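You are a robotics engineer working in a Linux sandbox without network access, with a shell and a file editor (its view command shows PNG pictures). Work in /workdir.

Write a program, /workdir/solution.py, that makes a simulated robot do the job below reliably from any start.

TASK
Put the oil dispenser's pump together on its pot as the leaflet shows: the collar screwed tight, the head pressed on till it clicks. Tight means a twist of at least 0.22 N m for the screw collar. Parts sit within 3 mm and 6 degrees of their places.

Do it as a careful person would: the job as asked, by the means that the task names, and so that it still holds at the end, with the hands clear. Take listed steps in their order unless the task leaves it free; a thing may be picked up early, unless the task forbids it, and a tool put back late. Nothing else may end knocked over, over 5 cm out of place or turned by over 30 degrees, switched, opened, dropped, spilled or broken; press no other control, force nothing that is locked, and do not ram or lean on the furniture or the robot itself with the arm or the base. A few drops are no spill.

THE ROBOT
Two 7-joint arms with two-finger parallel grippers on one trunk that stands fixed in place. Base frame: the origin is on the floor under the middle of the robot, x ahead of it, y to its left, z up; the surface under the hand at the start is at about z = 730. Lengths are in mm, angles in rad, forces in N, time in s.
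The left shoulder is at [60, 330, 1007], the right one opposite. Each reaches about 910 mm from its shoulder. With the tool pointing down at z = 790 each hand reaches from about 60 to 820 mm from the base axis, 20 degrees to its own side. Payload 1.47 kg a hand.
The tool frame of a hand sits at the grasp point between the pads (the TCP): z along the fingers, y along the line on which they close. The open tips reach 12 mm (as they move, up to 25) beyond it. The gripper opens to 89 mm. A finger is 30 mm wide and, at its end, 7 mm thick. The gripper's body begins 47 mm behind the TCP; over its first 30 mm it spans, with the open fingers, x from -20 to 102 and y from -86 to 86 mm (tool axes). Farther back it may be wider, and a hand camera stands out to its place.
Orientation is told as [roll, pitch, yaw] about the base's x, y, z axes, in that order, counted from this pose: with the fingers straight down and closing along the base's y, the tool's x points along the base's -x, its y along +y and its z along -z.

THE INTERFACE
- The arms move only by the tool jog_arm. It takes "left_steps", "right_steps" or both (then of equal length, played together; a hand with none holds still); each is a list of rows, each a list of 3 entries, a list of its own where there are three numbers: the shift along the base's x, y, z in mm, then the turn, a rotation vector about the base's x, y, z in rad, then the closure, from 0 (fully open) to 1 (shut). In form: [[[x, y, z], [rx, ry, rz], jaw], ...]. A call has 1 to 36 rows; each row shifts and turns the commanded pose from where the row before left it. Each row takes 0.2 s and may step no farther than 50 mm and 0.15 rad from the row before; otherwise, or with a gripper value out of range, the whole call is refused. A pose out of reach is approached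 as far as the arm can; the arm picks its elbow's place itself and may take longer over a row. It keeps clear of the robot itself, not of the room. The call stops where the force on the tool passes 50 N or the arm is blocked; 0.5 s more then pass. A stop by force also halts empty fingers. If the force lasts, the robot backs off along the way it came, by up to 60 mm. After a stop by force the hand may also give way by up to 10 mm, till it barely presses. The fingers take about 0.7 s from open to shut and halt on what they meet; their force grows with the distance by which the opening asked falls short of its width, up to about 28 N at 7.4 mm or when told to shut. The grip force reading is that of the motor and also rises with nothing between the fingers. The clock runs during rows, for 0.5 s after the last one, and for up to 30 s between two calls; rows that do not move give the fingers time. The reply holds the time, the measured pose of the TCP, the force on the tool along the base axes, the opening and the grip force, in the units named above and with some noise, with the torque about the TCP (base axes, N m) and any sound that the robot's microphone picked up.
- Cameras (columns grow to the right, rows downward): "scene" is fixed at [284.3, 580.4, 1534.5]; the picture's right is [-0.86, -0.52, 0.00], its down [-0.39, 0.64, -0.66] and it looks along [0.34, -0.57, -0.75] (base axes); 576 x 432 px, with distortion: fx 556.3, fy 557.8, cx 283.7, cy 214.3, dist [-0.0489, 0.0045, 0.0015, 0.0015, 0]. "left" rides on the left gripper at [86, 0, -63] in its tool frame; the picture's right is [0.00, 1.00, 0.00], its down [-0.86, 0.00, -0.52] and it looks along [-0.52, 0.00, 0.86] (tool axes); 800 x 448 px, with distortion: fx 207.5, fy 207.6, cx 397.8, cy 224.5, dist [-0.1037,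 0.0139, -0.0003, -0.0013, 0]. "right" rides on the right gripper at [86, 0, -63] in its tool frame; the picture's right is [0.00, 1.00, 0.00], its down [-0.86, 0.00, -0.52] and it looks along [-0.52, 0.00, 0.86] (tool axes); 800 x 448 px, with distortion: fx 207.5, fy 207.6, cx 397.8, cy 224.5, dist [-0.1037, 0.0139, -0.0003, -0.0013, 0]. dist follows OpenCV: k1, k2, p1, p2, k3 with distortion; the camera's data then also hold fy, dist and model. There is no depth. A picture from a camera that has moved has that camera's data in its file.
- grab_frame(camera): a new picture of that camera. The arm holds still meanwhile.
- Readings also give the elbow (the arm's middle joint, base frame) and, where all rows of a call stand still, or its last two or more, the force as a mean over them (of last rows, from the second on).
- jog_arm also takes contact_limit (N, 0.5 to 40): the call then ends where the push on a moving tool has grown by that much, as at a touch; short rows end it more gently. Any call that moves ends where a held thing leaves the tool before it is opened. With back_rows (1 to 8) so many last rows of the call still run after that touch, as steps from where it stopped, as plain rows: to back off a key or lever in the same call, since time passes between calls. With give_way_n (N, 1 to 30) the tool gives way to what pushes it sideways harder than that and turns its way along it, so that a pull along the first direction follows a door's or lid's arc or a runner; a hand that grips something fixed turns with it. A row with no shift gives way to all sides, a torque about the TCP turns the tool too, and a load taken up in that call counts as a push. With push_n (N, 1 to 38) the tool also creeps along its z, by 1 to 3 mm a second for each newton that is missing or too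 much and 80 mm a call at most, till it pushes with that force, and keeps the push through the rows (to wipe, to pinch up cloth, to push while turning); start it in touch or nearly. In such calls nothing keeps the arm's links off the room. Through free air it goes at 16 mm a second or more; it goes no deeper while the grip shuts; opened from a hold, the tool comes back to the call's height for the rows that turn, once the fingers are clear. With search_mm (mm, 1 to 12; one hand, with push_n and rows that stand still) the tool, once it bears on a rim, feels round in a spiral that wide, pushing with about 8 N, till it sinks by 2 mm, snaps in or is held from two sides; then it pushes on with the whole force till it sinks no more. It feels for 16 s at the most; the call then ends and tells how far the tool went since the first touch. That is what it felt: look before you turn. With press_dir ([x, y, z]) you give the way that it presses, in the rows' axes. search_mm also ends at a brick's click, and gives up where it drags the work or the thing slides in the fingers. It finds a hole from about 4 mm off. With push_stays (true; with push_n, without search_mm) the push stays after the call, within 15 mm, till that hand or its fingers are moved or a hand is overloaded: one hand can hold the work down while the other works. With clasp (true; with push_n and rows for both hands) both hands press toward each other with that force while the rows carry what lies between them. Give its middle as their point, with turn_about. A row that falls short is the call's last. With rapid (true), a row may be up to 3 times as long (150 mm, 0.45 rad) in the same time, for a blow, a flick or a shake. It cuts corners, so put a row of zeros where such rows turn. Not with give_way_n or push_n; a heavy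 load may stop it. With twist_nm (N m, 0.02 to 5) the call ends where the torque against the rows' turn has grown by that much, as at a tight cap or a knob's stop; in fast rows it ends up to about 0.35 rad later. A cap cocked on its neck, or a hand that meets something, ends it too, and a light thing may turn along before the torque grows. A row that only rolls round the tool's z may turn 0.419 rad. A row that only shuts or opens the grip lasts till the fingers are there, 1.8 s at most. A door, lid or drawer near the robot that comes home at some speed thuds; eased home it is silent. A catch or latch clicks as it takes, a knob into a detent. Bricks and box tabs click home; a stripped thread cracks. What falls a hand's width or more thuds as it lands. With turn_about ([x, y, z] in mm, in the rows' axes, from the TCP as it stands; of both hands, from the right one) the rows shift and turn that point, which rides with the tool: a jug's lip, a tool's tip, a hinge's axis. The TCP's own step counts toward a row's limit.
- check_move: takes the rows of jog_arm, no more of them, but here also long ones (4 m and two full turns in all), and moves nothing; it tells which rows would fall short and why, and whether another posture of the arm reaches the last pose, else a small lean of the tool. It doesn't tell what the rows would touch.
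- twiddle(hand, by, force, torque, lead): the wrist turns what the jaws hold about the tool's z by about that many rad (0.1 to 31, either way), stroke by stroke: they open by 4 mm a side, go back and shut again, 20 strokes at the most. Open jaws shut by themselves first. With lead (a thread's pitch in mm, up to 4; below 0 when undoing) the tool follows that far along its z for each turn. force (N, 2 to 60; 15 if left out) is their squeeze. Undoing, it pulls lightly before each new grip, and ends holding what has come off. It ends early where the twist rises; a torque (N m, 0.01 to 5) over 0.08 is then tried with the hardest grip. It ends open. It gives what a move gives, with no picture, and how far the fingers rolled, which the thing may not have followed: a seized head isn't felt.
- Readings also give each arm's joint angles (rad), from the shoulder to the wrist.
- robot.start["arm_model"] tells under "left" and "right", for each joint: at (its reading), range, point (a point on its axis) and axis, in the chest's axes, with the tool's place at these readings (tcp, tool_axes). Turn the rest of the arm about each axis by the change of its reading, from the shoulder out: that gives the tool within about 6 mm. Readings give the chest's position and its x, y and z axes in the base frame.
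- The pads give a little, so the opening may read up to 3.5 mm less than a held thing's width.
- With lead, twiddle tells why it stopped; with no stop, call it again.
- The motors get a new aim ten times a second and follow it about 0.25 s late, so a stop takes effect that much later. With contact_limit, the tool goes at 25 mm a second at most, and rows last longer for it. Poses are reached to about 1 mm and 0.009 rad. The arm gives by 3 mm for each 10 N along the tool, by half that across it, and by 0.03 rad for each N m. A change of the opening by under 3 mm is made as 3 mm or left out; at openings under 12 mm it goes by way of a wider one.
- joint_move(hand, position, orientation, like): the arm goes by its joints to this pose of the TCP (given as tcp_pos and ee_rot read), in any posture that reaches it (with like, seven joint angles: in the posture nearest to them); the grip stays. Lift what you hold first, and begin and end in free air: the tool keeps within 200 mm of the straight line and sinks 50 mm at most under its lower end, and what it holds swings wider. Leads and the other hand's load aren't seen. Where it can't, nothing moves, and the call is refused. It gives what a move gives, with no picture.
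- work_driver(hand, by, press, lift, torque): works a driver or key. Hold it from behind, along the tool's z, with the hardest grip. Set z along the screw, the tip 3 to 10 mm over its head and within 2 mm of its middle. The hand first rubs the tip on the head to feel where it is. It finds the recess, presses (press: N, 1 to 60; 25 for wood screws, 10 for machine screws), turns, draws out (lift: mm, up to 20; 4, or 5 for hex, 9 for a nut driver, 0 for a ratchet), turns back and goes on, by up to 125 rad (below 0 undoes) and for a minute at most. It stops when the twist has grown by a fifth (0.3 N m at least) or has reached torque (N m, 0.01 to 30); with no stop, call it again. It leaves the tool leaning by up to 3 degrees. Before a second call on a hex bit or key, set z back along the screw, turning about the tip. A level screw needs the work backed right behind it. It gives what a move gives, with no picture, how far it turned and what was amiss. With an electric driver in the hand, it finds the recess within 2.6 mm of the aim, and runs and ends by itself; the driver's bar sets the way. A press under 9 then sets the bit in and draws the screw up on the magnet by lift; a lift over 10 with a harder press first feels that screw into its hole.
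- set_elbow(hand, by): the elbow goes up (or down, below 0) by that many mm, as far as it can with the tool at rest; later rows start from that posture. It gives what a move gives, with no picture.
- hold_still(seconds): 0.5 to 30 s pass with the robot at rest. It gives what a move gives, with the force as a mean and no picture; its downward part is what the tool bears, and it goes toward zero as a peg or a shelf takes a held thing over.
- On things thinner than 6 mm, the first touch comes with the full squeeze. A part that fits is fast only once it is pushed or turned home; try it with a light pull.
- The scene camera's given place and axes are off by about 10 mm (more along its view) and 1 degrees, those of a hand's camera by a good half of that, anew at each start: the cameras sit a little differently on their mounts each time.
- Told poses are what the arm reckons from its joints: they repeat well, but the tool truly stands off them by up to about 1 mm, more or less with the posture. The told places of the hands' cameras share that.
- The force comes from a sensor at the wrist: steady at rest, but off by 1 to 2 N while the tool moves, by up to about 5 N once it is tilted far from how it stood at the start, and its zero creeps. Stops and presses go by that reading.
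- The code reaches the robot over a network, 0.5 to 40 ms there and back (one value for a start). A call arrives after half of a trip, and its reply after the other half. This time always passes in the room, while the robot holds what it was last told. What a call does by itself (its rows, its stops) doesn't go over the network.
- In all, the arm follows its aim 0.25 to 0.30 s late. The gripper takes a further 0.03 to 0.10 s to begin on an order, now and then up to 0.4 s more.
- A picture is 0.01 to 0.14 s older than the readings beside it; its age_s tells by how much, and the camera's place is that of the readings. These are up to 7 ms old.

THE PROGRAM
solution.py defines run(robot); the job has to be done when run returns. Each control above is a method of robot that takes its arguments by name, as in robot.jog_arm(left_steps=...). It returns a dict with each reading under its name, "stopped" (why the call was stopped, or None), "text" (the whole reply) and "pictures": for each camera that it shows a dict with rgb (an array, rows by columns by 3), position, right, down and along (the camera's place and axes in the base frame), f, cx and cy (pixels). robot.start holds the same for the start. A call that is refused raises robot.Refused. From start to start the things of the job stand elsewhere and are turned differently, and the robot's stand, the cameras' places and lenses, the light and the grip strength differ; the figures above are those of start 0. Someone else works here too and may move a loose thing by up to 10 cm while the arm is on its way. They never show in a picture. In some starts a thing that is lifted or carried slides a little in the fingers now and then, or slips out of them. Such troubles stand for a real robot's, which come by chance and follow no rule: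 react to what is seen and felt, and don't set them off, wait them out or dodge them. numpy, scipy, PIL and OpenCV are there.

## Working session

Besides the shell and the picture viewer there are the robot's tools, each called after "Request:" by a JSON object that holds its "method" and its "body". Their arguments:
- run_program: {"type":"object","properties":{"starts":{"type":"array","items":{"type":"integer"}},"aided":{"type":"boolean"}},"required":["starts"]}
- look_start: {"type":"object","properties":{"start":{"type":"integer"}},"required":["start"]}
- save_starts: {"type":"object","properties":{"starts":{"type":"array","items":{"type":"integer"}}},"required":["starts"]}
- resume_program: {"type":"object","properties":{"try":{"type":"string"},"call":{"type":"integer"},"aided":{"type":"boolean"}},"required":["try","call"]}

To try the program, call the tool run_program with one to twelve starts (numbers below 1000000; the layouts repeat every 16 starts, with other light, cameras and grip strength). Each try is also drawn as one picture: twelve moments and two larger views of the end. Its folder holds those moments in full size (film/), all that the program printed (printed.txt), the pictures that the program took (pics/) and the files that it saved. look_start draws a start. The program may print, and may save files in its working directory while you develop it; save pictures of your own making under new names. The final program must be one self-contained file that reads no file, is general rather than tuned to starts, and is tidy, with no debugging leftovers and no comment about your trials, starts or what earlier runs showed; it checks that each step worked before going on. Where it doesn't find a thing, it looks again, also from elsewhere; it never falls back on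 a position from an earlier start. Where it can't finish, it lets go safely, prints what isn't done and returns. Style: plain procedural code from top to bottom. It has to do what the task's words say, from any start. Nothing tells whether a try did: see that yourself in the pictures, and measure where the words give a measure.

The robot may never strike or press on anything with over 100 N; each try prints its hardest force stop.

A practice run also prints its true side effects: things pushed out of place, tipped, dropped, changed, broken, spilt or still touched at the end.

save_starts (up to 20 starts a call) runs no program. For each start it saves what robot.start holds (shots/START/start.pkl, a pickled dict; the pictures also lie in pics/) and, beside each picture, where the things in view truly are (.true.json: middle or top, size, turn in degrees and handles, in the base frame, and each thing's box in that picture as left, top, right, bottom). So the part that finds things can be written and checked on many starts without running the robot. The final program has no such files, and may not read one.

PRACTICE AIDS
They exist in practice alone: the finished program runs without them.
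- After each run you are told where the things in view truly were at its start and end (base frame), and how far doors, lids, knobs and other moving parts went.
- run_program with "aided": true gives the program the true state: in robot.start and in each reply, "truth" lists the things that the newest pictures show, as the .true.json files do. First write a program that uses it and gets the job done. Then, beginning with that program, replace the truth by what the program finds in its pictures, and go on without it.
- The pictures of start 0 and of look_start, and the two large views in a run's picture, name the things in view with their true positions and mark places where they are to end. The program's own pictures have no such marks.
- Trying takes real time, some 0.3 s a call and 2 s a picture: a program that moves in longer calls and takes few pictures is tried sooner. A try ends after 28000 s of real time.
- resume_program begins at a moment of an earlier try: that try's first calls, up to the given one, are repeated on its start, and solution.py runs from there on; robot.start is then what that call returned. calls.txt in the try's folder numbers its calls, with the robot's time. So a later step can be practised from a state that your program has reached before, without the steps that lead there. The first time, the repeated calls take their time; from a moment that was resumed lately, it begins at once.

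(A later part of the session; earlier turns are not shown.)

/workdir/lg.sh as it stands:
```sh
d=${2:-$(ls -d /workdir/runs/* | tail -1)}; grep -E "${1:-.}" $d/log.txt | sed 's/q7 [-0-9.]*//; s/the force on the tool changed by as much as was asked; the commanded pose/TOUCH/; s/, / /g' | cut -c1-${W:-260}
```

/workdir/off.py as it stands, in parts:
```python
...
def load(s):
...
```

Request:
{"method": "run_program", "body": {"starts": [68,59,60,61,62,63], "aided": true}}

```text
start 68: the program ran to its end; ended at 848 s after 524 calls; force stops 0; side effects: none; picture: runs/027_start68/film.png
truly, at the start (base frame, mm): dispenser pot middle [438.0, -51.0, 784.0], turned 105.0 degrees; neck seal middle [740.0, -147.0, 736.0], turned -71.0 degrees; pump barrel middle [641.0, 153.0, 785.0], turned 55.0 degrees; valve ball middle [625.0, -239.0, 737.0], turned 94.0 degrees; pump spring middle [644.0, -171.0, 755.0], turned -68.0 degrees; pump plunger middle [640.0, 60.0, 773.0], turned -96.0 degrees; screw collar middle [581.0, -41.0, 748.0], turned -83.0 degrees; pump head middle [656.0, -362.0, 743.0], turned 86.0 degrees; ball rest middle [546.0, -180.0, 734.0], turned 90.0 degrees; strainer cover middle [656.0, -430.0, 777.0], turned 90.0 degrees; new mesh middle [586.0, -480.0, 761.0], turned 90.0 degrees; drying block middle [640.0, 60.0, 743.0], turned -96.0 degrees
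truly, at the end (base frame, mm): dispenser pot middle [439.0, -51.0, 784.0], turned 103.0 degrees; neck seal middle [440.0, -51.0, 836.0], turned -57.0 degrees; pump barrel middle [439.0, -51.0, 802.0], turned 29.0 degrees; pump plunger middle [439.0, -51.0, 863.0], turned -121.0 degrees; screw collar middle [439.0, -51.0, 844.0], turned 60.0 degrees; pump head middle [465.0, -45.0, 904.0], turned 104.0 degrees; small coconut oil bottle middle [456.0, 537.0, 788.0], turned -110.0 degrees; small coconut oil bottle middle [536.0, 537.0, 788.0], turned -90.0 degrees; new mesh middle [586.0, -480.0, 761.0], turned 90.0 degrees; thumb nut middle [536.0, -540.0, 738.0], turned 90.0 degrees; strainer cover middle [656.0, -430.0, 777.0], turned 90.0 degrees; small coconut oil bottle middle [616.0, 537.0, 788.0], turned -70.0 degrees; ball rest middle [546.0, -180.0, 734.0], turned 90.0 degrees; green price rail middle [556.0, 608.0, 756.0], turned 0.0 degrees
The pump is together.

start 59: the program ran to its end; ended at 1161 s after 724 calls; force stops 0; side effects: none; picture: runs/027_start59/film.png
truly, at the start (base frame, mm): dispenser pot middle [597.0, 100.0, 784.0], turned 2.0 degrees; neck seal middle [525.0, -181.0, 736.0], turned 40.0 degrees; pump barrel middle [468.0, 102.0, 785.0], turned -127.0 degrees; valve ball middle [546.0, -125.0, 737.0], turned -72.0 degrees; pump spring middle [404.0, 27.0, 755.0], turned 22.0 degrees; pump plunger middle [570.0, 284.0, 773.0], turned -53.0 degrees; screw collar middle [609.0, -68.0, 748.0], turned 88.0 degrees; pump head middle [463.0, -103.0, 743.0], turned -95.0 degrees; ball rest middle [496.0, -30.0, 734.0], turned 90.0 degrees; drying block middle [570.0, 284.0, 743.0], turned -53.0 degrees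; strainer cover middle [606.0, -280.0, 777.0], turned 90.0 degrees; new mesh middle [536.0, -330.0, 761.0], turned 90.0 degrees; clogged mesh middle [686.0, -280.0, 761.0], turned 90.0 degrees; thumb nut middle [486.0, -390.0, 738.0], turned 90.0 degrees; mesh retainer middle [656.0, -370.0, 737.0], turned 90.0 degrees
truly, at the end (base frame, mm): dispenser pot middle [597.0, 100.0, 784.0], turned 2.0 degrees; neck seal middle [417.0, 309.0, 736.0], turned -42.0 degrees; pump barrel middle [468.0, 102.0, 785.0], turned -127.0 degrees; valve ball middle [546.0, -125.0, 737.0], turned -72.0 degrees; pump spring middle [404.0, 27.0, 755.0], turned 22.0 degrees; pump plunger middle [570.0, 284.0, 773.0], turned -53.0 degrees; screw collar middle [609.0, -68.0, 748.0], turned 88.0 degrees; pump head middle [489.0, -223.0, 743.0], turned 30.0 degrees; thumb nut middle [486.0, -390.0, 738.0], turned 90.0 degrees; new mesh middle [536.0, -330.0, 761.0], turned 90.0 degrees; strainer cover middle [606.0, -280.0, 777.0], turned 90.0 degrees; drying block middle [570.0, 284.0, 743.0], turned -53.0 degrees; small coconut oil bottle middle [406.0, 687.0, 788.0], turned -110.0 degrees; small coconut oil bottle middle [486.0, 687.0, 788.0], turned -90.0 degrees
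Looking again: injected drop.
Looking again: injected drop.
The pump is together.

start 60: the program ran to its end; ended at 517 s after 342 calls; force stops 0; side effects: none; picture: runs/027_start60/film.png
truly, at the start (base frame, mm): dispenser pot middle [552.0, -6.0, 784.0], turned -93.0 degrees; neck seal middle [402.0, -54.0, 736.0], turned -36.0 degrees; pump barrel middle [410.0, 111.0, 785.0], turned -100.0 degrees; valve ball middle [737.0, -22.0, 737.0], turned 50.0 degrees; pump spring middle [665.0, 6.0, 755.0], turned -122.0 degrees; pump plunger middle [616.0, 121.0, 773.0], turned -84.0 degrees; screw collar middle [513.0, -244.0, 748.0], turned -1.0 degrees; pump head middle [708.0, -189.0, 743.0], turned -27.0 degrees; drying block middle [616.0, 121.0, 743.0], turned -84.0 degrees; ball rest middle [496.0, -130.0, 734.0], turned 90.0 degrees; strainer cover middle [606.0, -380.0, 777.0], turned 90.0 degrees; new mesh middle [536.0, -430.0, 761.0], turned 90.0 degrees; thumb nut middle [486.0, -490.0, 738.0], turned 90.0 degrees; clogged mesh middle [686.0, -380.0, 761.0], turned 90.0 degrees
truly, at the end (base frame, mm): dispenser pot middle [552.0, -6.0, 784.0], turned -93.0 degrees; neck seal middle [402.0, -54.0, 736.0], turned -36.0 degrees; pump barrel middle [410.0, 111.0, 785.0], turned -100.0 degrees; valve ball middle [737.0, -22.0, 737.0], turned 50.0 degrees; pump spring middle [521.0, 249.0, 755.0], turned -54.0 degrees; pump plunger middle [616.0, 121.0, 773.0], turned -84.0 degrees; screw collar middle [513.0, -244.0, 748.0], turned -1.0 degrees; pump head middle [396.0, -334.0, 743.0], turned -36.0 degrees; small coconut oil bottle middle [406.0, 587.0, 788.0], turned -110.0 degrees; new mesh middle [536.0,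 -430.0, 761.0], turned 90.0 degrees; thumb nut middle [486.0, -490.0, 738.0], turned 90.0 degrees; small coconut oil bottle middle [486.0, 587.0, 788.0], turned -90.0 degrees; strainer cover middle [606.0, -380.0, 777.0], turned 90.0 degrees; small coconut oil bottle middle [566.0, 587.0, 788.0], turned -70.0 degrees; ball rest middle [496.0, -130.0, 734.0], turned 90.0 degrees; green price rail middle [506.0, 658.0, 756.0], turned 0.0 degrees
Looking again: injected drop.
Looking again: injected drop.
The pump is together.

start 61: the program ran to its end; ended at 1111 s after 696 calls; force stops 0; side effects: none; picture: runs/027_start61/film.png
truly, at the start (base frame, mm): dispenser pot middle [485.0, -45.0, 784.0], turned -80.0 degrees; neck seal middle [424.0, -202.0, 736.0], turned -63.0 degrees; pump barrel middle [648.0, 161.0, 785.0], turned 5.0 degrees; valve ball middle [574.0, -290.0, 737.0], turned 108.0 degrees; pump spring middle [682.0, 41.0, 755.0], turned 168.0 degrees; pump plunger middle [636.0, 90.0, 773.0], turned -90.0 degrees; screw collar middle [664.0, -200.0, 748.0], turned -163.0 degrees; pump head middle [715.0, -58.0, 743.0], turned 40.0 degrees; ball rest middle [546.0, -180.0, 734.0], turned 90.0 degrees; strainer cover middle [656.0, -430.0, 777.0], turned 90.0 degrees; new mesh middle [586.0, -480.0, 761.0], turned 90.0 degrees; drying block middle [636.0, 90.0, 743.0], turned -90.0 degrees; clogged mesh middle [736.0, -430.0, 761.0], turned 90.0 degrees; thumb nut middle [536.0, -540.0, 738.0], turned 90.0 degrees; mesh retainer middle [706.0, -520.0, 737.0], turned 90.0 degrees; small coconut oil bottle middle [456.0, 537.0, 788.0], turned -110.0 degrees
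truly, at the end (base frame, mm): dispenser pot middle [484.0, -45.0, 784.0], turned -85.0 degrees; neck seal middle [484.0, -45.0, 836.0], turned -169.0 degrees; pump barrel middle [484.0, -46.0, 802.0], turned -55.0 degrees; pump plunger middle [484.0, -46.0, 863.0], turned -119.0 degrees; screw collar middle [484.0, -45.0, 844.0], turned -22.0 degrees; pump head middle [457.0, -48.0, 903.0], turned -86.0 degrees; small coconut oil bottle middle [536.0, 537.0, 788.0], turned -90.0 degrees; new mesh middle [586.0, -480.0, 761.0], turned 90.0 degrees; thumb nut middle [536.0, -540.0, 738.0], turned 90.0 degrees; strainer cover middle [656.0, -430.0, 777.0], turned 90.0 degrees; small coconut oil bottle middle [616.0, 537.0, 788.0], turned -70.0 degrees; ball rest middle [546.0, -180.0, 734.0], turned 90.0 degrees; green price rail middle [556.0, 608.0, 756.0], turned 0.0 degrees
Looking again: injected drop.
Looking again: the left arm was stopped (stopped in row 4 (left hand): the held thing left the tool; the commanded pose is now the measured one).
The pump is together.

start 62: the program ran to its end; ended at 513 s after 349 calls; force stops 0; side effects: none; picture: runs/027_start62/film.png
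truly, at the start (base frame, mm): dispenser pot middle [554.0, 94.0, 784.0], turned -89.0 degrees; neck seal middle [678.0, 77.0, 736.0], turned -129.0 degrees; pump barrel middle [616.0, 348.0, 785.0], turned -78.0 degrees; valve ball middle [448.0, 156.0, 737.0], turned -147.0 degrees; pump spring middle [392.0, 212.0, 755.0], turned 94.0 degrees; pump plunger middle [621.0, 225.0, 773.0], turned -92.0 degrees; screw collar middle [380.0, 53.0, 748.0], turned 6.0 degrees; pump head middle [627.0, -45.0, 743.0], turned 49.0 degrees; ball rest middle [496.0, -30.0, 734.0], turned 90.0 degrees; drying block middle [621.0, 225.0, 743.0], turned -92.0 degrees; small coconut oil bottle middle [486.0, 687.0, 788.0], turned -90.0 degrees; small coconut oil bottle middle [566.0, 687.0, 788.0], turned -70.0 degrees; small coconut oil bottle middle [406.0, 687.0, 788.0], turned -110.0 degrees; strainer cover middle [606.0, -280.0, 777.0], turned 90.0 degrees; new mesh middle [536.0, -330.0, 761.0], turned 90.0 degrees
truly, at the end (base frame, mm): dispenser pot middle [554.0, 94.0, 784.0], turned -89.0 degrees; neck seal middle [678.0, 77.0, 736.0], turned -129.0 degrees; valve ball middle [519.0, -175.0, 737.0], turned -178.0 degrees; pump spring middle [392.0, 212.0, 755.0], turned 94.0 degrees; pump plunger middle [621.0, 225.0, 773.0], turned -92.0 degrees; screw collar middle [380.0, 53.0, 748.0], turned 6.0 degrees; pump head middle [627.0, -45.0, 743.0], turned 49.0 degrees; thumb nut middle [486.0, -390.0, 738.0], turned 90.0 degrees; new mesh middle [536.0, -330.0, 761.0], turned 90.0 degrees; strainer cover middle [606.0, -280.0, 777.0], turned 90.0 degrees; drying block middle [621.0, 225.0, 743.0], turned -92.0 degrees
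Looking again: injected drop.
Looking again: injected drop.
The pump is together.

start 63: the program ran to its end; ended at 964 s after 603 calls; force stops 0; side effects: none; picture: runs/027_start63/film.png
truly, at the start (base frame, mm): dispenser pot middle [590.0, 57.0, 784.0], turned -98.0 degrees; neck seal middle [571.0, -203.0, 736.0], turned -20.0 degrees; pump barrel middle [410.0, 188.0, 785.0], turned 63.0 degrees; valve ball middle [457.0, -178.0, 737.0], turned 82.0 degrees; pump spring middle [694.0, 134.0, 755.0], turned 16.0 degrees; pump plunger middle [601.0, 202.0, 773.0], turned -94.0 degrees; screw collar middle [408.0, -112.0, 748.0], turned 76.0 degrees; pump head middle [449.0, 55.0, 743.0], turned 111.0 degrees; ball rest middle [496.0, -80.0, 734.0], turned 90.0 degrees; drying block middle [601.0, 202.0, 743.0], turned -94.0 degrees; strainer cover middle [606.0, -330.0, 777.0], turned 90.0 degrees
truly, at the end (base frame, mm): dispenser pot middle [590.0, 57.0, 784.0], turned -98.0 degrees; neck seal middle [571.0, -203.0, 736.0], turned -20.0 degrees; pump barrel middle [410.0, 188.0, 785.0], turned 63.0 degrees; valve ball middle [457.0, -178.0, 737.0], turned 82.0 degrees; pump spring middle [694.0, 134.0, 755.0], turned 16.0 degrees; pump plunger middle [441.0, 324.0, 767.0], turned -173.0 degrees; screw collar middle [444.0, -299.0, 748.0], turned 146.0 degrees; pump head middle [449.0, 55.0, 743.0], turned 111.0 degrees; thumb nut middle [486.0, -440.0, 738.0], turned 90.0 degrees; new mesh middle [536.0, -380.0, 761.0], turned 90.0 degrees; small coconut oil bottle middle [406.0, 637.0, 788.0], turned -110.0 degrees; strainer cover middle [606.0, -330.0, 777.0], turned 90.0 degrees; small coconut oil bottle middle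 [486.0, 637.0, 788.0], turned -90.0 degrees; small coconut oil bottle middle [566.0, 637.0, 788.0], turned -70.0 degrees; drying block middle [601.0, 202.0, 743.0], turned -94.0 degrees
Looking again: injected drop.
Looking again: injected drop.
The pump is together.
```

```bash
cd /workdir; for s in 59 60; do echo == $s; W=175 ./lg.sh "ROLE|DROPPED|SETBACK|pose|rescue|set down|stood|RECOVERED|GAVE|END|blob|MOVED" runs/027_start$s; done
```

```text
== 59
ROLE only seal!,head!
#105   MOVED neck seal [524.0 -181.0 736.0] -> [550.0 -86.0 736.0] tilt 0
#104 DROPPED seal | r F[-0.3 -0.4  0.2] T[-0.02 -0.02 -0.06] op0.0 | TRUE [550. -86. 730.] yaw -93 tilt 0
#105 SETBACK injected drop | r F[-0.3 -0.4  0.2] T[-0.02 -0.02 -0.06] op0.0 | TRUE [550. -86. 730.] yaw -93 tilt 0
#135 blob seal [560. -72. 737.] 0.75
#135 blob seal [ 544. -100.  737.] 0.75
#135 blob seal [528. -72. 752.] 0.12
#165 pose seal 1.01 [550.26 -85.39 730.19] [ 0. -0.  1.] [-0.81 -0.59 -0.  ] | TRUE [550. -86. 730.] yaw -93 tilt 0
#200 RECOVERED seal | l F[-0.4  0.2  0.5] T[-0.03 -0.07 -0.01] op40.8 | TRUE [550. -86. 730.] yaw -93 tilt 0 inhand err [-0.29  0.99 49.44]
#208   MOVED neck seal [550.0 -85.0 976.0] -> [417.0 308.0 736.0] tilt 0
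#207 set down [ 0.9   0.19 -0.01] 0.00 0.00 | l F[-0.5  0.2  1. ] T[-0.03 -0.06 -0.01] op40.8 | TRUE [417. 308. 730.] yaw -42 tilt 0 inhand err [-0.17  0.21  0.14]
#212 stood | l F[-0.2  0.2  0.6] T[-0.03 -0.04 -0.02] op71.2 | TRUE [417. 308. 730.] yaw -42 tilt 0
#250   MOVED pump head [462.0 -102.0 743.0] -> [560.0 -44.0 743.0] tilt 180
#249 DROPPED head | l F[0.2 0.8 1.1] T[ 0.11 -0.15  0.04] op0.0 | TRUE [579.09 -24.91 730.  ] yaw -45 tilt 180
#250 SETBACK injected drop | l F[0.2 0.8 1.1] T[ 0.11 -0.15  0.04] op0.0 | TRUE [579.09 -24.91 730.  ] yaw -45 tilt 180
#278 blob head [540. -56. 752.] 0.84
#278 blob head [572. -32. 737.] 0.53
#309 pose head 0.78 [540.03 -62.33 756.51] [ 0.  0. -1.] [0.72 0.7  0.  ] | TRUE [579.09 -24.91 730.  ] yaw -45 tilt 180
#309 rescue head (-8.58 left 0.39 0.35 30 543.64 -60.86 764.98) room,contact,fall,undone,station (8.27 19 0 1.58 10.00)
#340   MOVED pump head [559.0 -44.0 979.0] -> [402.0 195.0 766.0] tilt 89
#339 set down [10.16 -0.13 28.42] -1.24 -1.22 | l F[-0.1  0.3  0.4] T[ 0.1  -0.09 -0.01] op29.6 | TRUE [404.82 221.85 723.  ] yaw -6 tilt 89 inhand err [-62.83  16.04   8.34]
#345   MOVED pump head [402.0 195.0 766.0] -> [390.0 191.0 743.0] tilt 180
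#344 stood | l F[0.  0.1 0.7] T[ 0.12 -0.1  -0.02] op59.5 | TRUE [363.69 197.07 730.  ] yaw 77 tilt 180
#373 blob head [420. 184. 752.] 0.75
#373 blob head [372. 196. 737.] 0.53
#373 blob head [384. 104. 828.] 0.09
#405 pose head 0.86 [416.49 184.98 756.49] [ 0.  0. -1.] [-0.97  0.24 -0.  ] | TRUE [363.69 197.07 730.  ] yaw 77 tilt 180
#405 rescue head (-9.16 left 0.08 0.35 30 408.63 184.38 760.11) room,contact,fall,undone,station (16.28 20 3.29 1.58 18.00)
#430 set down [ 0.54  0.1  12.73] -1.22 -1.22 | l F[-0.2  0.5  1. ] T[ 0.14 -0.1   0.02] op30.1 | TRUE [396.18 168.15 740.  ] yaw 174 tilt 90 inhand err [-2.57  8.13 44.68]
#436   MOVED pump head [399.0 195.0 785.0] -> [389.0 128.0 743.0] tilt 180
#435 stood | l F[0.  0.  0.9] T[ 0.15 -0.09 -0.04] op59.5 | TRUE [374.29 105.36 730.  ] yaw 147 tilt 180
#465 blob head [404. 144. 752.] 0.77
#465 blob head [376. 108. 737.] 0.53
#465 blob head [372. 192. 828.] 0.12
#497 pose head 0.86 [403.77 151.23 756.57] [ 0.  0. -1.] [-0.55 -0.84 -0.  ] | TRUE [374.29 105.36 730.  ] yaw 147 tilt 180
#497 rescue head (-8.35 left 4.45 0.45 30 403.25 149.26 761.34) room,contact,fall,undone,station (8.61 23 0 1.58 14.00)
#522   MOVED pump head [389.0 128.0 982.0] -> [415.0 193.0 770.0] tilt 90
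#521 set down [-0.49  0.59 26.01] -1.13 -1.12 | l F[-2.4  2.1  5.5] T[ 0.12 -0.05 -0.06] op28.5 | TRUE [417.82 219.85 725.  ] yaw -6 tilt 90 inhand err [-56.89  -8.85  13.16]
#527   MOVED pump head [415.0 193.0 770.0] -> [313.0 64.0 740.0] tilt 90
#526 stood | l F[ 0.  -0.3  0.6] T[ 0.13 -0.09 -0.04] op60.5 | TRUE [321.79  38.47 718.  ] yaw -161 tilt 90
#556 blob head [344.  76. 752.] 0.75
#556 blob head [300.  64. 737.] 0.47
#556 blob head [332.  36. 780.] 0.12
#590 pose head 0.80 [343.17  59.32 746.55] [-0.3   0.95 -0.04] [-0.93 -0.31 -0.18] | TRUE [321.79  38.47 718.  ] yaw -161 tilt 90
#590 rescue head (12.84 right -1.26 0.55 30 332.22 93.62 765.15) room,contact,fall,undone,station (1.68 5 0 0.02 24.00)
#616   MOVED pump head [314.0 63.0 975.0] -> [491.0 -213.0 743.0] tilt 2
#615 set down [0.31 0.03 0.35] -1.07 -1.07 | r F[ 0.1 -0.8  1.2] T[ 0.13  0.   -0.02] op29.6 | TRUE [ 464.41 -208.31  729.  ] yaw 80 tilt 2 inhand err [-1.03 -0.26  0.95]
#620 stood | r F[ 0.4 -0.9  0.7] T[ 0.15  0.02 -0.05] op60.5 | TRUE [ 463.41 -208.31  730.  ] yaw 80 tilt 0
#655 blob head [ 464. -208.  752.] 0.78
#655 blob head [ 520. -220.  744.] 0.46
#684 pose head 0.76 [ 462.83 -208.69  730.5 ] [0. 0. 1.] [ 0.99 -0.17  0.  ] | TRUE [ 463.41 -208.31  730.  ] yaw 80 tilt 0
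#709 RECOVERED head | r F[ 0.5 -0.5  0.3] T[0.07 0.07 0.01] op30.1 | TRUE [ 463.41 -208.31  730.  ] yaw 80 tilt 0 inhand err [ 3.54  0.37 49.14]
#717   MOVED pump head [489.0 -214.0 984.0] -> [489.0 -223.0 743.0] tilt 0
#716 set down [-0.4   0.   -0.42] 0.09 0.09 | r F[ 0.3 -0.6  0.9] T[0.08 0.04 0.  ] op30.1 | TRUE [ 475.09 -199.86  730.  ] yaw 31 tilt 0 inhand err [ 0.38 -0.29 -0.47]
#721 stood | r F[ 0.6 -0.6  0.5] T[0.08 0.08 0.  ] op60.0 | TRUE [ 475.5  -199.62  730.  ] yaw 30 tilt 0
END calls 724 pics 192 real 1723 sim 1160.6 {'jog_arm': 1321 'set_elbow': 57 'grab_frame': 177} cpu 149
== 60
ROLE only spring,head
#97   MOVED pump spring [665.0 6.0 755.0] -> [650.0 37.0 755.0] tilt 0
#96 DROPPED spring | l F[-0.1  0.  -0.3] T[ 0.   -0.01 -0.01] op0.0 | TRUE [650.  37. 730.] yaw -125 tilt 0
#97 SETBACK injected drop | l F[-0.1  0.  -0.3] T[ 0.   -0.01 -0.01] op0.0 | TRUE [650.  37. 730.] yaw -125 tilt 0
#127 blob spring [648.  36. 737.] 0.59
#159 pose spring 1.00 [650.34  36.19 730.  ] [0. 0. 1.] [1. 0. 0.] | TRUE [650.  37. 730.] yaw -125 tilt 0
#185 RECOVERED spring | l F[-0.1 -0.4 -0.1] T[ 0.05 -0.01 -0.02] op18.4 | TRUE [650.  37. 730.] yaw -125 tilt 0 inhand err [-0.75  0.08 48.94]
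#194   MOVED pump spring [648.0 38.0 961.0] -> [521.0 249.0 755.0] tilt 0
#193 set down [ 0.63  0.22 -0.45] -0.01 -0.01 | l F[-0.1 -0.1 -0.1] T[ 0.02 -0.01 -0.01] op18.4 | TRUE [521. 249. 730.] yaw -54 tilt 0 inhand err [ 0.49  0.51 -0.35]
#198 stood | l F[ 0.  -0.2 -0.2] T[ 0.02  0.   -0.01] op48.3 | TRUE [521. 249. 730.] yaw -54 tilt 0
#234   MOVED pump head [708.0 -189.0 743.0] -> [676.0 -231.0 743.0] tilt 0
#233 DROPPED head | r F[-0.1  0.   0.4] T[-0.02 -0.02 -0.01] op0.0 | TRUE [ 688.68 -207.16  730.  ] yaw -28 tilt 0
#234 SETBACK injected drop | r F[-0.1  0.   0.4] T[-0.02 -0.02 -0.01] op0.0 | TRUE [ 688.68 -207.16  730.  ] yaw -28 tilt 0
#268 blob head [ 680. -204.  752.] 0.72
#268 blob head [ 664. -248.  752.] 0.44
#303 pose head 0.82 [ 689.55 -205.97  730.54] [ 0. -0.  1.] [-0.48 -0.88 -0.  ] | TRUE [ 688.68 -207.16  730.  ] yaw -28 tilt 0
#327 RECOVERED head | r F[-0.2 -0.3  0.1] T[ 0.03 -0.02 -0.02] op30.1 | TRUE [ 689.09 -207.39  730.  ] yaw -29 tilt 0 inhand err [-1.89 -0.58 49.99]
#335   MOVED pump head [676.0 -231.0 983.0] -> [396.0 -335.0 743.0] tilt 0
#334 set down [ 0.79  0.36 -0.71] 0.00 0.00 | r F[-0.1 -0.1  0.3] T[ 0.02 -0.02 -0.01] op30.1 | TRUE [ 411.87 -313.16  730.  ] yaw -36 tilt 0 inhand err [-1.6  -0.58 -0.3 ]
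#339 stood | r F[-0.4 -0.4  0.2] T[ 0.05 -0.05 -0.01] op60.0 | TRUE [ 411.87 -312.16  730.  ] yaw -36 tilt 0
END calls 342 pics 100 real 779 sim 517.2 {'jog_arm': 572 'set_elbow': 28 'grab_frame': 95} cpu 62
```

```bash
cd /workdir && for s in 62 63; do echo == $s; W=175 ./lg.sh "ROLE|DROPPED|SETBACK|pose|rescue|set down|stood|RECOVERED|GAVE|END|MOVED" runs/027_start$s; done
```

```text
== 62
ROLE only barrel,ball
#100 DROPPED barrel | l F[-0.1  0.2 -0.1] T[-0.03 -0.01  0.01] op0.0 | TRUE [615. 347. 730.] yaw -84 tilt 0
#101 SETBACK injected drop | l F[-0.1  0.2 -0.1] T[-0.03 -0.01  0.01] op0.0 | TRUE [615. 347. 730.] yaw -84 tilt 0
#165 pose barrel 1.00 [615.24 346.74 730.  ] [0. 0. 1.] [1. 0. 0.] | TRUE [615. 347. 730.] yaw -84 tilt 0
#194 RECOVERED barrel | l F[ 0.   0.3 -0.8] T[-0.04  0.    0.01] op23.9 | TRUE [615. 347. 730.] yaw -84 tilt 0 inhand err [-0.01  0.05 49.43]
#205   MOVED pump barrel [615.0 347.0 928.0] -> [436.0 308.0 786.0] tilt 1
#204 set down [ 0.33  0.25 -0.52] -0.00 0.00 | l F[0.  0.2 0.3] T[-0.03  0.03  0.01] op23.9 | TRUE [436. 308. 730.] yaw 173 tilt 1 inhand err [-0.67 -0.12 -0.47]
#209 stood | l F[-0.2  0.2 -0.4] T[-0.03 -0.03  0.01] op53.9 | TRUE [435. 309. 730.] yaw 174 tilt 0
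#241 DROPPED ball | r F[ 0.5  0.4 -0.1] T[-0.04  0.08 -0.01] op0.0 | TRUE [447. 155. 729.] yaw -147 tilt 9
#242 SETBACK injected drop | r F[ 0.5  0.4 -0.1] T[-0.04  0.08 -0.01] op0.0 | TRUE [447. 155. 729.] yaw -147 tilt 9
#305 pose ball 1.00 [445.12 153.81 730.  ] [0. 0. 1.] [1. 0. 0.] | TRUE [447. 155. 729.] yaw -147 tilt 9
#333 RECOVERED ball | r F[ 0.4  0.2 -0.4] T[-0.02  0.06 -0.02] op13.9 | TRUE [446. 153. 729.] yaw -147 tilt 4 inhand err [-1.23 -0.2  50.41]
#342   MOVED valve ball [445.0 153.0 981.0] -> [516.0 -177.0 737.0] tilt 5
#341 set down [-0.7  -0.    1.87] -0.00 0.00 | r F[ 0.4  0.1 -0.1] T[ 0.    0.06 -0.01] op13.9 | TRUE [ 516. -177.  729.] yaw -175 tilt 5 inhand err [-1.27  0.21  0.11]
#346 stood | r F[ 0.2  0.2 -0.4] T[-0.02  0.03 -0.01] op44.0 | TRUE [ 519. -175.  726.] yaw -178 tilt 29
END calls 349 pics 100 real 770 sim 513.3 {'jog_arm': 556 'set_elbow': 28 'grab_frame': 99} cpu 61
== 63
ROLE only plunger,collar!
#100 DROPPED plunger | l F[-0.5  0.4  0. ] T[-0.06 -0.07  0.01] op0.0 | TRUE [600. 202. 736.] yaw -87 tilt 0
#101 SETBACK injected drop | l F[-0.5  0.4  0. ] T[-0.06 -0.07  0.01] op0.0 | TRUE [600. 202. 736.] yaw -87 tilt 0
#163 pose plunger 1.00 [600.21 201.92 736.  ] [0. 0. 1.] [1. 0. 0.] | TRUE [600. 202. 736.] yaw -87 tilt 0
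#189 RECOVERED plunger | l F[-0.3  0.4 -0.2] T[-0.06 -0.04  0.01] op12.2 | TRUE [600. 202. 736.] yaw -87 tilt 0 inhand err [-0.04  0.83 49.02]
#202   MOVED pump plunger [600.0 202.0 961.0] -> [441.0 324.0 768.0] tilt 0
#201 set down [0.51 0.09 0.61] 0.00 0.00 | l F[-0.6  0.3  0.7] T[-0.06 -0.1   0.03] op12.2 | TRUE [441. 324. 730.] yaw -173 tilt 0 inhand err [0.02 0.99 0.92]
#206 stood | l F[-0.5  0.3  0.2] T[-0.05 -0.07  0.02] op42.2 | TRUE [441. 324. 730.] yaw -173 tilt 0
#241   MOVED screw collar [408.0 -112.0 748.0] -> [510.0 -35.0 756.0] tilt 97
#240 DROPPED collar | l F[-0.5  1.   0.9] T[ 0.02 -0.11  0.17] op0.0 | TRUE [510. -35. 723.] yaw 133 tilt 97
#241 SETBACK injected drop | l F[-0.5  1.   0.9] T[ 0.02 -0.11  0.17] op0.0 | TRUE [510. -35. 723.] yaw 133 tilt 97
#300 pose collar 0.66 [496.8  -47.15 757.51] [ 0.73  0.67 -0.11] [ 0.12 -0.29 -0.95] | TRUE [510. -35. 723.] yaw 133 tilt 97
#300 rescue collar (-6.87 left 0.74 0.00 52 504.07 -40.46 775.85) room,contact,fall,undone,station (8.87 21 0 1.57 20.00)
#316   jog_arm t=482 ['stopped in row 6 (left hand): the held thing left the tool; the commanded pose is now the measured one']
#320   MOVED screw collar [510.0 -35.0 756.0] -> [531.0 -20.0 748.0] tilt 180
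#374 pose collar 0.66 [531.81 -18.49 766.31] [ 0. -0. -1.] [ 0.41  0.91 -0.  ] | TRUE [531. -20. 730.] yaw 133 tilt 180
#374 rescue collar (-7.57 right -5.23 0.35 52 529.51 -22.53 761.03) room,contact,fall,undone,station (12.79 20 0 1.58 18.00)
#397   MOVED screw collar [529.0 -20.0 986.0] -> [398.0 -346.0 756.0] tilt 90
#396 set down [-0.45 -0.27 -1.78] -1.22 -1.22 | r F[-0.4  0.2  0.1] T[ 0.05 -0.15  0.01] op51.7 | TRUE [ 398. -346.  723.] yaw 164 tilt 90 inhand err [-22.95   0.38  28.18]
#401 stood | r F[-0.5 -0.1 -0.2] T[ 0.07 -0.16  0.  ] op82.5 | TRUE [ 392. -347.  719.] yaw 161 tilt 97
#467 pose collar 0.69 [ 397.06 -328.46  757.85] [-0.28 -0.95 -0.14] [-0.53  0.28 -0.8 ] | TRUE [ 392. -347.  719.] yaw 161 tilt 97
#467 rescue collar (21.49 right -5.00 0.55 52 390.58 -350.44 767.11) room,contact,fall,undone,station (8.05 20 4.89 0.03 16.00)
#489   MOVED screw collar [392.0 -347.0 989.0] -> [404.0 -328.0 751.0] tilt 2
#488 set down [ 0.27 -0.37  0.31] -1.17 -1.17 | r F[-0.3 -0.2  0.2] T[ 0.04 -0.15 -0.01] op51.7 | TRUE [ 404. -328.  732.] yaw -166 tilt 2 inhand err [ 0.22  0.3  -0.42]
#493 stood | r F[-0.4 -0.2  0. ] T[ 0.11 -0.16 -0.01] op82.5 | TRUE [ 404. -325.  730.] yaw -166 tilt 0
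#559 pose collar 0.78 [ 404.23 -324.6   730.54] [0. 0. 1.] [ 0.29 -0.96  0.  ] | TRUE [ 404. -325.  730.] yaw -166 tilt 0
#588 RECOVERED collar | r F[ 0.3  0.4 -0.6] T[-0.06  0.06 -0.01] op51.3 | TRUE [ 404. -325.  730.] yaw -167 tilt 0 inhand err [-0.41  0.26 50.24]
#596   MOVED screw collar [403.0 -326.0 988.0] -> [444.0 -300.0 748.0] tilt 0
#595 set down [ 0.27 -0.12 -0.47] -0.01 0.00 | r F[ 0.1  0.4 -0.1] T[-0.05  0.03 -0.01] op51.3 | TRUE [ 444. -300.  730.] yaw 146 tilt 0 inhand err [ 0.05 -0.21 -0.16]
#600 stood | r F[ 0.1  0.2 -0.6] T[-0.02  0.02 -0.01] op82.5 | TRUE [ 444. -299.  730.] yaw 146 tilt 0
END calls 603 pics 166 real 1469 sim 963.9 {'jog_arm': 1086 'set_elbow': 49 'grab_frame': 171} cpu 137
```

```bash
cd /workdir && for s in 61 68; do echo == $s; W=190 ./lg.sh "ROLE|DROPPED|SETBACK|pose|rescue|set down|stood|RECOVERED|GAVE|END|plan|put |inspect|label|spout|pressed|slide|left the tool" runs/027_start$s; done
```

```text
== 61
ROLE drop seal
#68 plan seal (14.05 27.10 right -4.41 0.00)
#106 DROPPED seal | r F[-0.2 -0.1 -0.4] T[ 0.01 -0.04 -0.01] op0.0 | TRUE [ 423. -203.  730.] yaw -59 tilt 0
#107 SETBACK injected drop | r F[-0.2 -0.1 -0.4] T[ 0.01 -0.04 -0.01] op0.0 | TRUE [ 423. -203.  730.] yaw -59 tilt 0
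#170 pose seal 1.05 [ 422.86 -202.61  730.24] [ 0.01 -0.    1.  ] [ 0.04 -1.   -0.  ] | TRUE [ 423. -203.  730.] yaw -59 tilt 0
#170 plan seal (14.05 27.35 right -4.41 0.00)
#203 slide [0. 0. 0.] 0.00 | r F[ 0.2 -0.3  0. ] T[0.03 0.04 0.  ] op40.9 | TRUE [485. -45. 860.] yaw -163 tilt 0 inhand err [ 0.54  0.3  -0.24]
#205 put seal depth 106.7 | r F[ 0.4 -0.1 -0.1] T[0.06 0.04 0.02] op40.9
#212 inspect seal [  0.28   0.11 107.34] [-0.01  0.01  1.  ] support 0.86 | TRUE [485. -45. 837.] yaw -163 tilt 0
#219 pressed seal [1.8  2.16 0.2 ] | r F[-0.4 -0.4  0. ] T[ 0.06 -0.05  0.  ] op22.7
#225 inspect seal [  0.63  -0.02 100.42] [-0.01  0.01  1.  ] support 0.85 | TRUE [485. -45. 830.] yaw -163 tilt 0
#225 plan barrel (14.92 37.19 left 0.14 0.00)
#247   jog_arm t=370 ['heard: thud' 'stopped in row 4 (left hand): the held thing left the tool; the commanded pose is now the measured one']
#247 SETBACK the left arm was stopped (stopped in row 4 (left hand): the held thing left the tool; the commanded pose is now the measured one) | l F[-0.3  0.7  0. ] T[-0.1  -0.04  0.  ] op0.
#309 pose barrel 1.00 [650.59 162.45 730.  ] [0. 0. 1.] [1. 0. 0.] | TRUE [650. 162. 730.] yaw -30 tilt 0
#309 plan barrel (14.92 38.04 left 0.14 0.00)
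#343 slide [0. 0. 0.] 0.00 | l F[0.1 0.6 0.3] T[-0.1   0.01  0.  ] op24.4 | TRUE [485. -46. 863.] yaw -50 tilt 0 inhand err [ 0.65 -1.54  0.47]
#350 put barrel depth 16.7 | l F[0.4 0.4 1. ] T[-0.11  0.03  0.  ] op24.4
#357 inspect barrel [ 0.9  -0.46 16.96] [-0.01  0.    1.  ] support 0.41 | TRUE [485. -45. 747.] yaw -50 tilt 0
#357 plan ball (14.92 41.97 right -0.34 0.00)
#395 slide [0. 0. 0.] 0.00 | r F[ 0.1 -0.6 -0.7] T[0.09 0.02 0.  ] op14.0 | TRUE [484. -44. 879.] yaw 132 tilt 2 inhand err [1.55 0.29 0.11]
#399 put ball depth 127.2 | r F[ 0.6 -0.5 -0.6] T[0.07 0.08 0.  ] op14.0
#402 plan spring (10.79 12.51 left -0.01 0.00)
#437 slide [ 0.    0.   -3.01] -0.02 | l F[-0.2 -0.1  0.6] T[-0.01 -0.02  0.01] op17.9 | TRUE [485. -45. 883.] yaw 155 tilt 1 inhand err [0.71 0.02 0.75]
#442 put spring depth 94.7 | l F[-0.3 -0.2  0.6] T[ 0.01 -0.04  0.01] op17.9
#445 plan plunger (14.92 31.13 left 0.03 0.00)
#480 slide [0. 0. 0.] 0.00 | l F[-0.4 -0.1  0.7] T[ 0.   -0.05  0.01] op12.0 | TRUE [485. -45. 880.] yaw -103 tilt 1 inhand err [ 0.98 -0.69 -0.28]
#484 put plunger depth 95.1 | l F[-0.1  0.   1.1] T[ 0.   -0.03  0.01] op12.0
#491 inspect plunger [ 0.31  0.5  96.13] [-0. -0.  1.] support 0.58 | TRUE [486. -45. 826.] yaw -103 tilt 0
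#491 plan collar (14.44 25.47 right -2.58 0.00)
#528 slide [0. 0. 0.] 0.00 | r F[ 0.5 -0.6 -0.1] T[0.09 0.06 0.  ] op51.5 | TRUE [486. -45. 923.] yaw -11 tilt 0 inhand err [0.21 0.17 0.26]
#540 put collar depth 105.0 | r F[-2.  -4.7  5.7] T[0.06 0.13 0.01] op51.2
#547 inspect collar [  0.41  -0.32 105.05] [0. 0. 1.] support 0.73 | TRUE [485. -45. 835.] yaw -10 tilt 0
#570 inspect collar [ 0.4  -0.17 96.02] [-0. -0.  1.] support 0.76 | TRUE [484. -45. 826.] yaw -17 tilt 0
#607 inspect collar [ 0.03 -0.08 96.22] [ 0. -0.  1.] support 0.79 | TRUE [484. -45. 826.] yaw -22 tilt 0
#607 label -86.00 | TRUE [484. -45. 730.] yaw -85 tilt 0
#607 plan head (9.88 22.64 right -0.97 0.09)
#639 slide [0. 0. 0.] 0.00 | r F[ 0.4 -0.6 -0.1] T[ 0.08  0.04 -0.02] op29.7 | TRUE [482.67 -44.78 922.  ] yaw -81 tilt 1 inhand err [-0.64 -0.17  1.07]
#652 put head depth 158.7 | r F[-3.7 -4.7 21.7] T[-0.03  0.21  0.  ] op29.7
#668 inspect head [  0.39  -0.65 159.62] [-0.01 -0.    1.  ] support 0.53 | TRUE [483.59 -46.31 890.  ] yaw -80 tilt 1
#668 label -86.00 | TRUE [484. -45. 730.] yaw -85 tilt 0
#668 spout -80.76 | TRUE [483.59 -46.31 890.  ] yaw -80 tilt 1
#695 inspect head [  0.55  -0.77 159.78] [-0.01 -0.    1.  ] support 0.54 | TRUE [483.93 -46.12 890.  ] yaw -86 tilt 1
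#695 label -86.00 | TRUE [484. -45. 730.] yaw -85 tilt 0
#695 spout -85.97 | TRUE [483.93 -46.12 890.  ] yaw -86 tilt 1
END calls 696 pics 174 real 1989 sim 1110.8 {'jog_arm': 1396 'set_elbow': 43 'grab_frame': 171 'twiddle': 300} cpu 62
== 68
ROLE plain plain
#67 plan seal (5.52 7.48 right -0.16 0.09)
#103 slide [0. 0. 0.] 0.00 | r F[-0.1  0.5  0.1] T[-0.07 -0.01 -0.02] op41.1 | TRUE [438. -51. 861.] yaw -55 tilt 0 inhand err [-0.7  -1.22 -1.01]
#107 put seal depth 106.6 | r F[0.5 0.3 0. ] T[ 0.01 -0.02 -0.01] op41.1
#114 inspect seal [  0.62  -0.85 107.04] [-0.01  0.01  1.  ] support 0.84 | TRUE [439. -51. 837.] yaw -55 tilt 0
#120 pressed seal [ 0.01  0.48 -0.03] | r F[-0.1 -0.1  0.7] T[-0.02  0.    0.  ] op26.0
#126 inspect seal [  0.66   0.09 100.59] [0.01 0.01 1.  ] support 0.82 | TRUE [439. -50. 830.] yaw -55 tilt 0
#126 plan barrel (14.92 57.61 left 0.12 0.00)
#160 slide [0. 0. 0.] 0.00 | l F[0. 0. 0.] T[-0.01 -0.01 -0.02] op24.0 | TRUE [437. -50. 864.] yaw 32 tilt 0 inhand err [ 0.46 -0.24 -1.05]
#170 put barrel depth 17.3 | l F[0.4 0.4 0.5] T[0.   0.02 0.  ] op24.0
#177 inspect barrel [ 0.56 -0.79 17.47] [-0.01  0.    1.  ] support 0.41 | TRUE [438. -51. 747.] yaw 32 tilt 0
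#177 plan ball (14.54 23.94 right -1.09 0.00)
#212 slide [0. 0. 0.] 0.00 | r F[-0.2  0.  -0.6] T[ 0.   -0.03 -0.02] op13.9 | TRUE [437. -51. 880.] yaw 163 tilt 1 inhand err [ 0.84 -0.47 -0.27]
#216 put ball depth 127.6 | r F[ 0.   0.1 -0.2] T[ 0.01 -0.02 -0.01] op13.9
#219 plan spring (14.92 51.14 right -0.15 0.00)
#250 slide [0. 0. 0.] 0.00 | r F[-0.3  0.5 -0.6] T[-0.07 -0.05 -0.02] op18.4 | TRUE [439. -52. 880.] yaw -52 tilt 1 inhand err [-0.68 -1.47 -0.71]
#255 put spring depth 91.0 | r F[-0.4  0.1 -0.4] T[-0.01 -0.06 -0.02] op18.4
#258 plan plunger (14.92 31.13 left -0.02 0.00)
#293 slide [0. 0. 0.] 0.00 | l F[0.  0.5 0. ] T[-0.07  0.   -0.01] op12.1 | TRUE [437. -50. 880.] yaw -110 tilt 1 inhand err [-0.58  0.43 -1.06]
#299 put plunger depth 95.9 | l F[0.1 0.5 0.5] T[-0.08  0.01  0.  ] op12.1
#306 inspect plunger [ 1.23  1.   96.85] [ 0.   -0.03  1.  ] support 0.51 | TRUE [440. -51. 826.] yaw -110 tilt 0
#306 plan collar (13.06 18.37 right -2.56 0.00)
#346 slide [0. 0. 0.] 0.00 | r F[ 0.   0.4 -0.5] T[-0.05  0.02 -0.03] op52.0 | TRUE [438. -52. 923.] yaw 71 tilt 0 inhand err [ 0.19 -1.11 -0.47]
#357 put collar depth 104.8 | r F[-2.5 -1.6  6.4] T[-0.1   0.1  -0.05] op52.0
#364 inspect collar [  0.38  -0.29 105.16] [0. 0. 1.] support 0.75 | TRUE [438. -50. 835.] yaw 70 tilt 0
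#387 inspect collar [ 0.31 -0.23 96.31] [-0.  0.  1.] support 0.78 | TRUE [439. -51. 826.] yaw 61 tilt 0
#428 inspect collar [-0.14 -0.   96.3 ] [ 0.01 -0.    1.  ] support 0.76 | TRUE [439. -51. 826.] yaw 60 tilt 0
#428 label 104.00 | TRUE [439. -51. 730.] yaw 103 tilt 0
#428 plan head (-7.03 -0.37 right -0.47 0.26)
#459 plan head (3.63 8.51 right -0.47 0.26)
#493 slide [0. 0. 0.] 0.00 | r F[ 0.4  0.6 -1. ] T[-0.08  0.05 -0.05] op29.6 | TRUE [440.8  -50.53 923.  ] yaw 104 tilt 0 inhand err [-2.23 -0.05 -0.29]
#503 put head depth 159.8 | r F[-3.5 -2.1 15.3] T[-0.19  0.13 -0.08] op29.6
#519 inspect head [  0.17  -0.35 159.95] [-0.01 -0.01  1.  ] support 0.53 | TRUE [438.8  -51.53 890.  ] yaw 104 tilt 2
#519 label 103.00 | TRUE [439. -51. 730.] yaw 103 tilt 0
#519 spout 103.58 | TRUE [438.8  -51.53 890.  ] yaw 104 tilt 2
END calls 524 pics 122 real 1611 sim 847.5 {'jog_arm': 1115 'set_elbow': 35 'grab_frame': 119 'twiddle': 299} cpu 33
```

View /workdir/runs/027_start68/film.png

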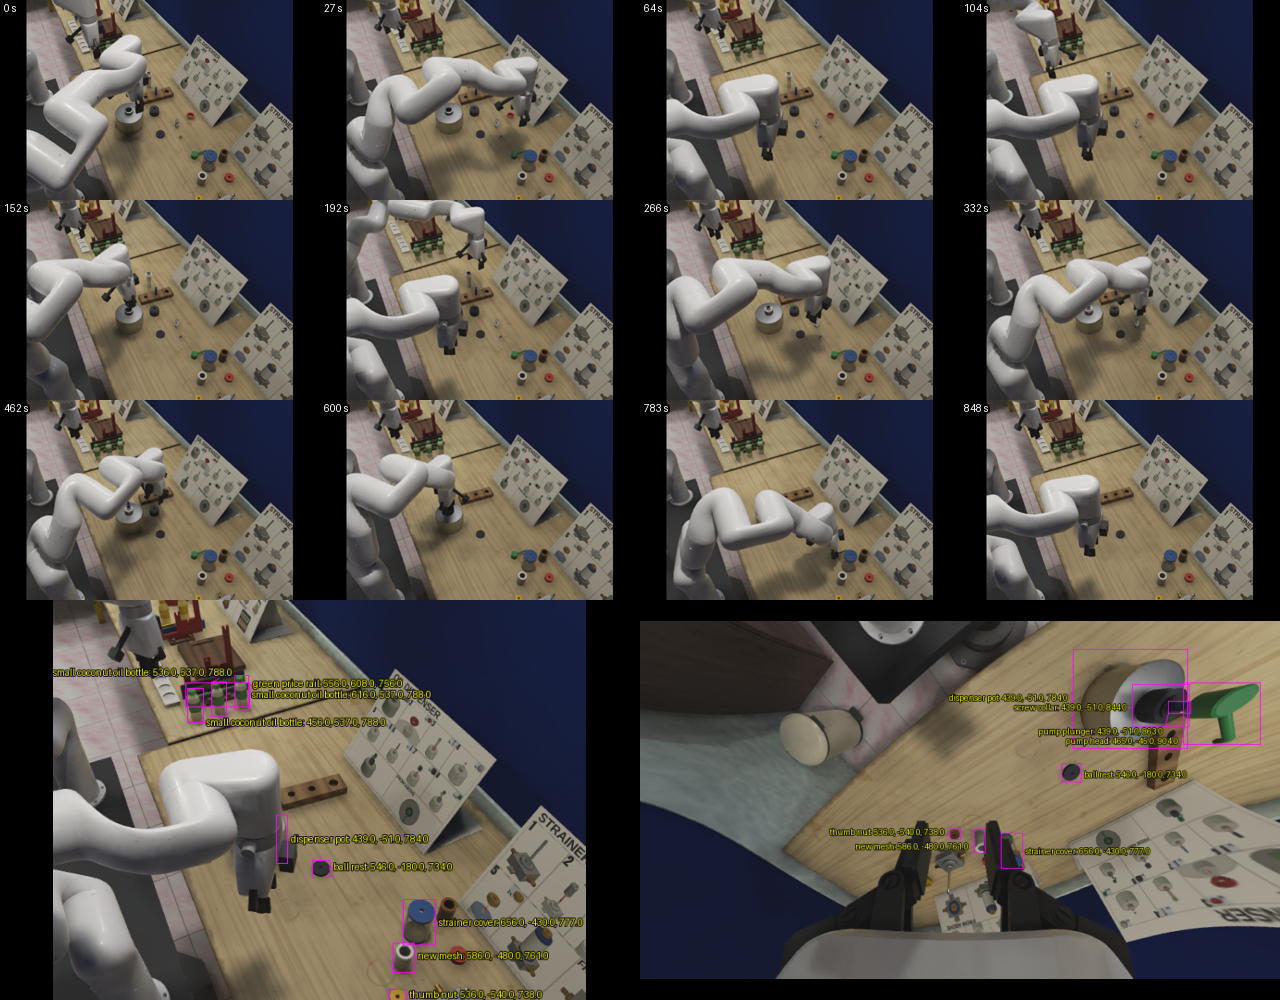

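```bash
cd /workdir && for s in 61 68; do echo == $s; W=230 ./lg.sh "tighten|twiddle" runs/027_start$s | cut -c1-230 | awk '/tighten/{printf "%s ", $3; next}{print}'; echo; done; python - <<'E'
import pickle
for s in (61,68):
    m=pickle.load(open(f'/workdir/runs/027_start{s}/meta.pkl','rb')); last=None
    for p in m['pics']:
        T=p['T']
        if p['loose'][0] in('collar','head'):
            k=(T['dispenser pot']['yaw'],T['screw collar']['yaw'],T['screw collar']['centre'][2])
            if k!=last: print(s,p['call'],k)
            last=k
E
grep -n -i "collar\|twist\|went\|turn" runs/027_start61/printed.txt | head; ls runs/027_start61
```

```text
== 61
#558   twiddle t=848 ['fingers rolled: 6.999' 'strokes: 4']
#559   twiddle t=878 ['fingers rolled: 6.999' 'strokes: 4']
#560   twiddle t=913 ['fingers rolled: 4.922' 'strokes: 4' 'stopped: the twist at the wrist rose to the torque asked for']
0.16 0.23 0.23 0.43 END calls 696 pics 174 real 1989 sim 1110.8 {'jog_arm': 1396 'set_elbow': 43 'grab_frame': 171 'twiddle': 300} cpu 62

== 68
#377   twiddle t=570 ['fingers rolled: 6.999' 'strokes: 4']
#378   twiddle t=600 ['fingers rolled: 6.999' 'strokes: 4']
#379   twiddle t=636 ['fingers rolled: 4.817' 'strokes: 4' 'stopped: the twist at the wrist rose to the torque asked for']
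0.12 0.12 0.27 0.16 0.04 0.35 0.68 END calls 524 pics 122 real 1611 sim 847.5 {'jog_arm': 1115 'set_elbow': 35 'grab_frame': 119 'twiddle': 299} cpu 33

61 497 (-80.0, -163.0, 748.0)
61 524 (-80.0, -11.0, 940.0)
61 526 (-80.0, -11.0, 941.0)
61 528 (-80.0, -11.0, 942.0)
61 545 (-80.0, -10.0, 853.0)
61 568 (-85.0, -17.0, 844.0)
61 593 (-85.0, -22.0, 844.0)
68 313 (105.0, -83.0, 748.0)
68 342 (105.0, 71.0, 941.0)
68 346 (105.0, 71.0, 942.0)
68 362 (105.0, 70.0, 853.0)
68 385 (103.0, 61.0, 844.0)
68 413 (103.0, 60.0, 844.0)
calls.txt
film
film.png
joints.txt
log.txt
meta.pkl
pics
printed.txt
solution.py
```

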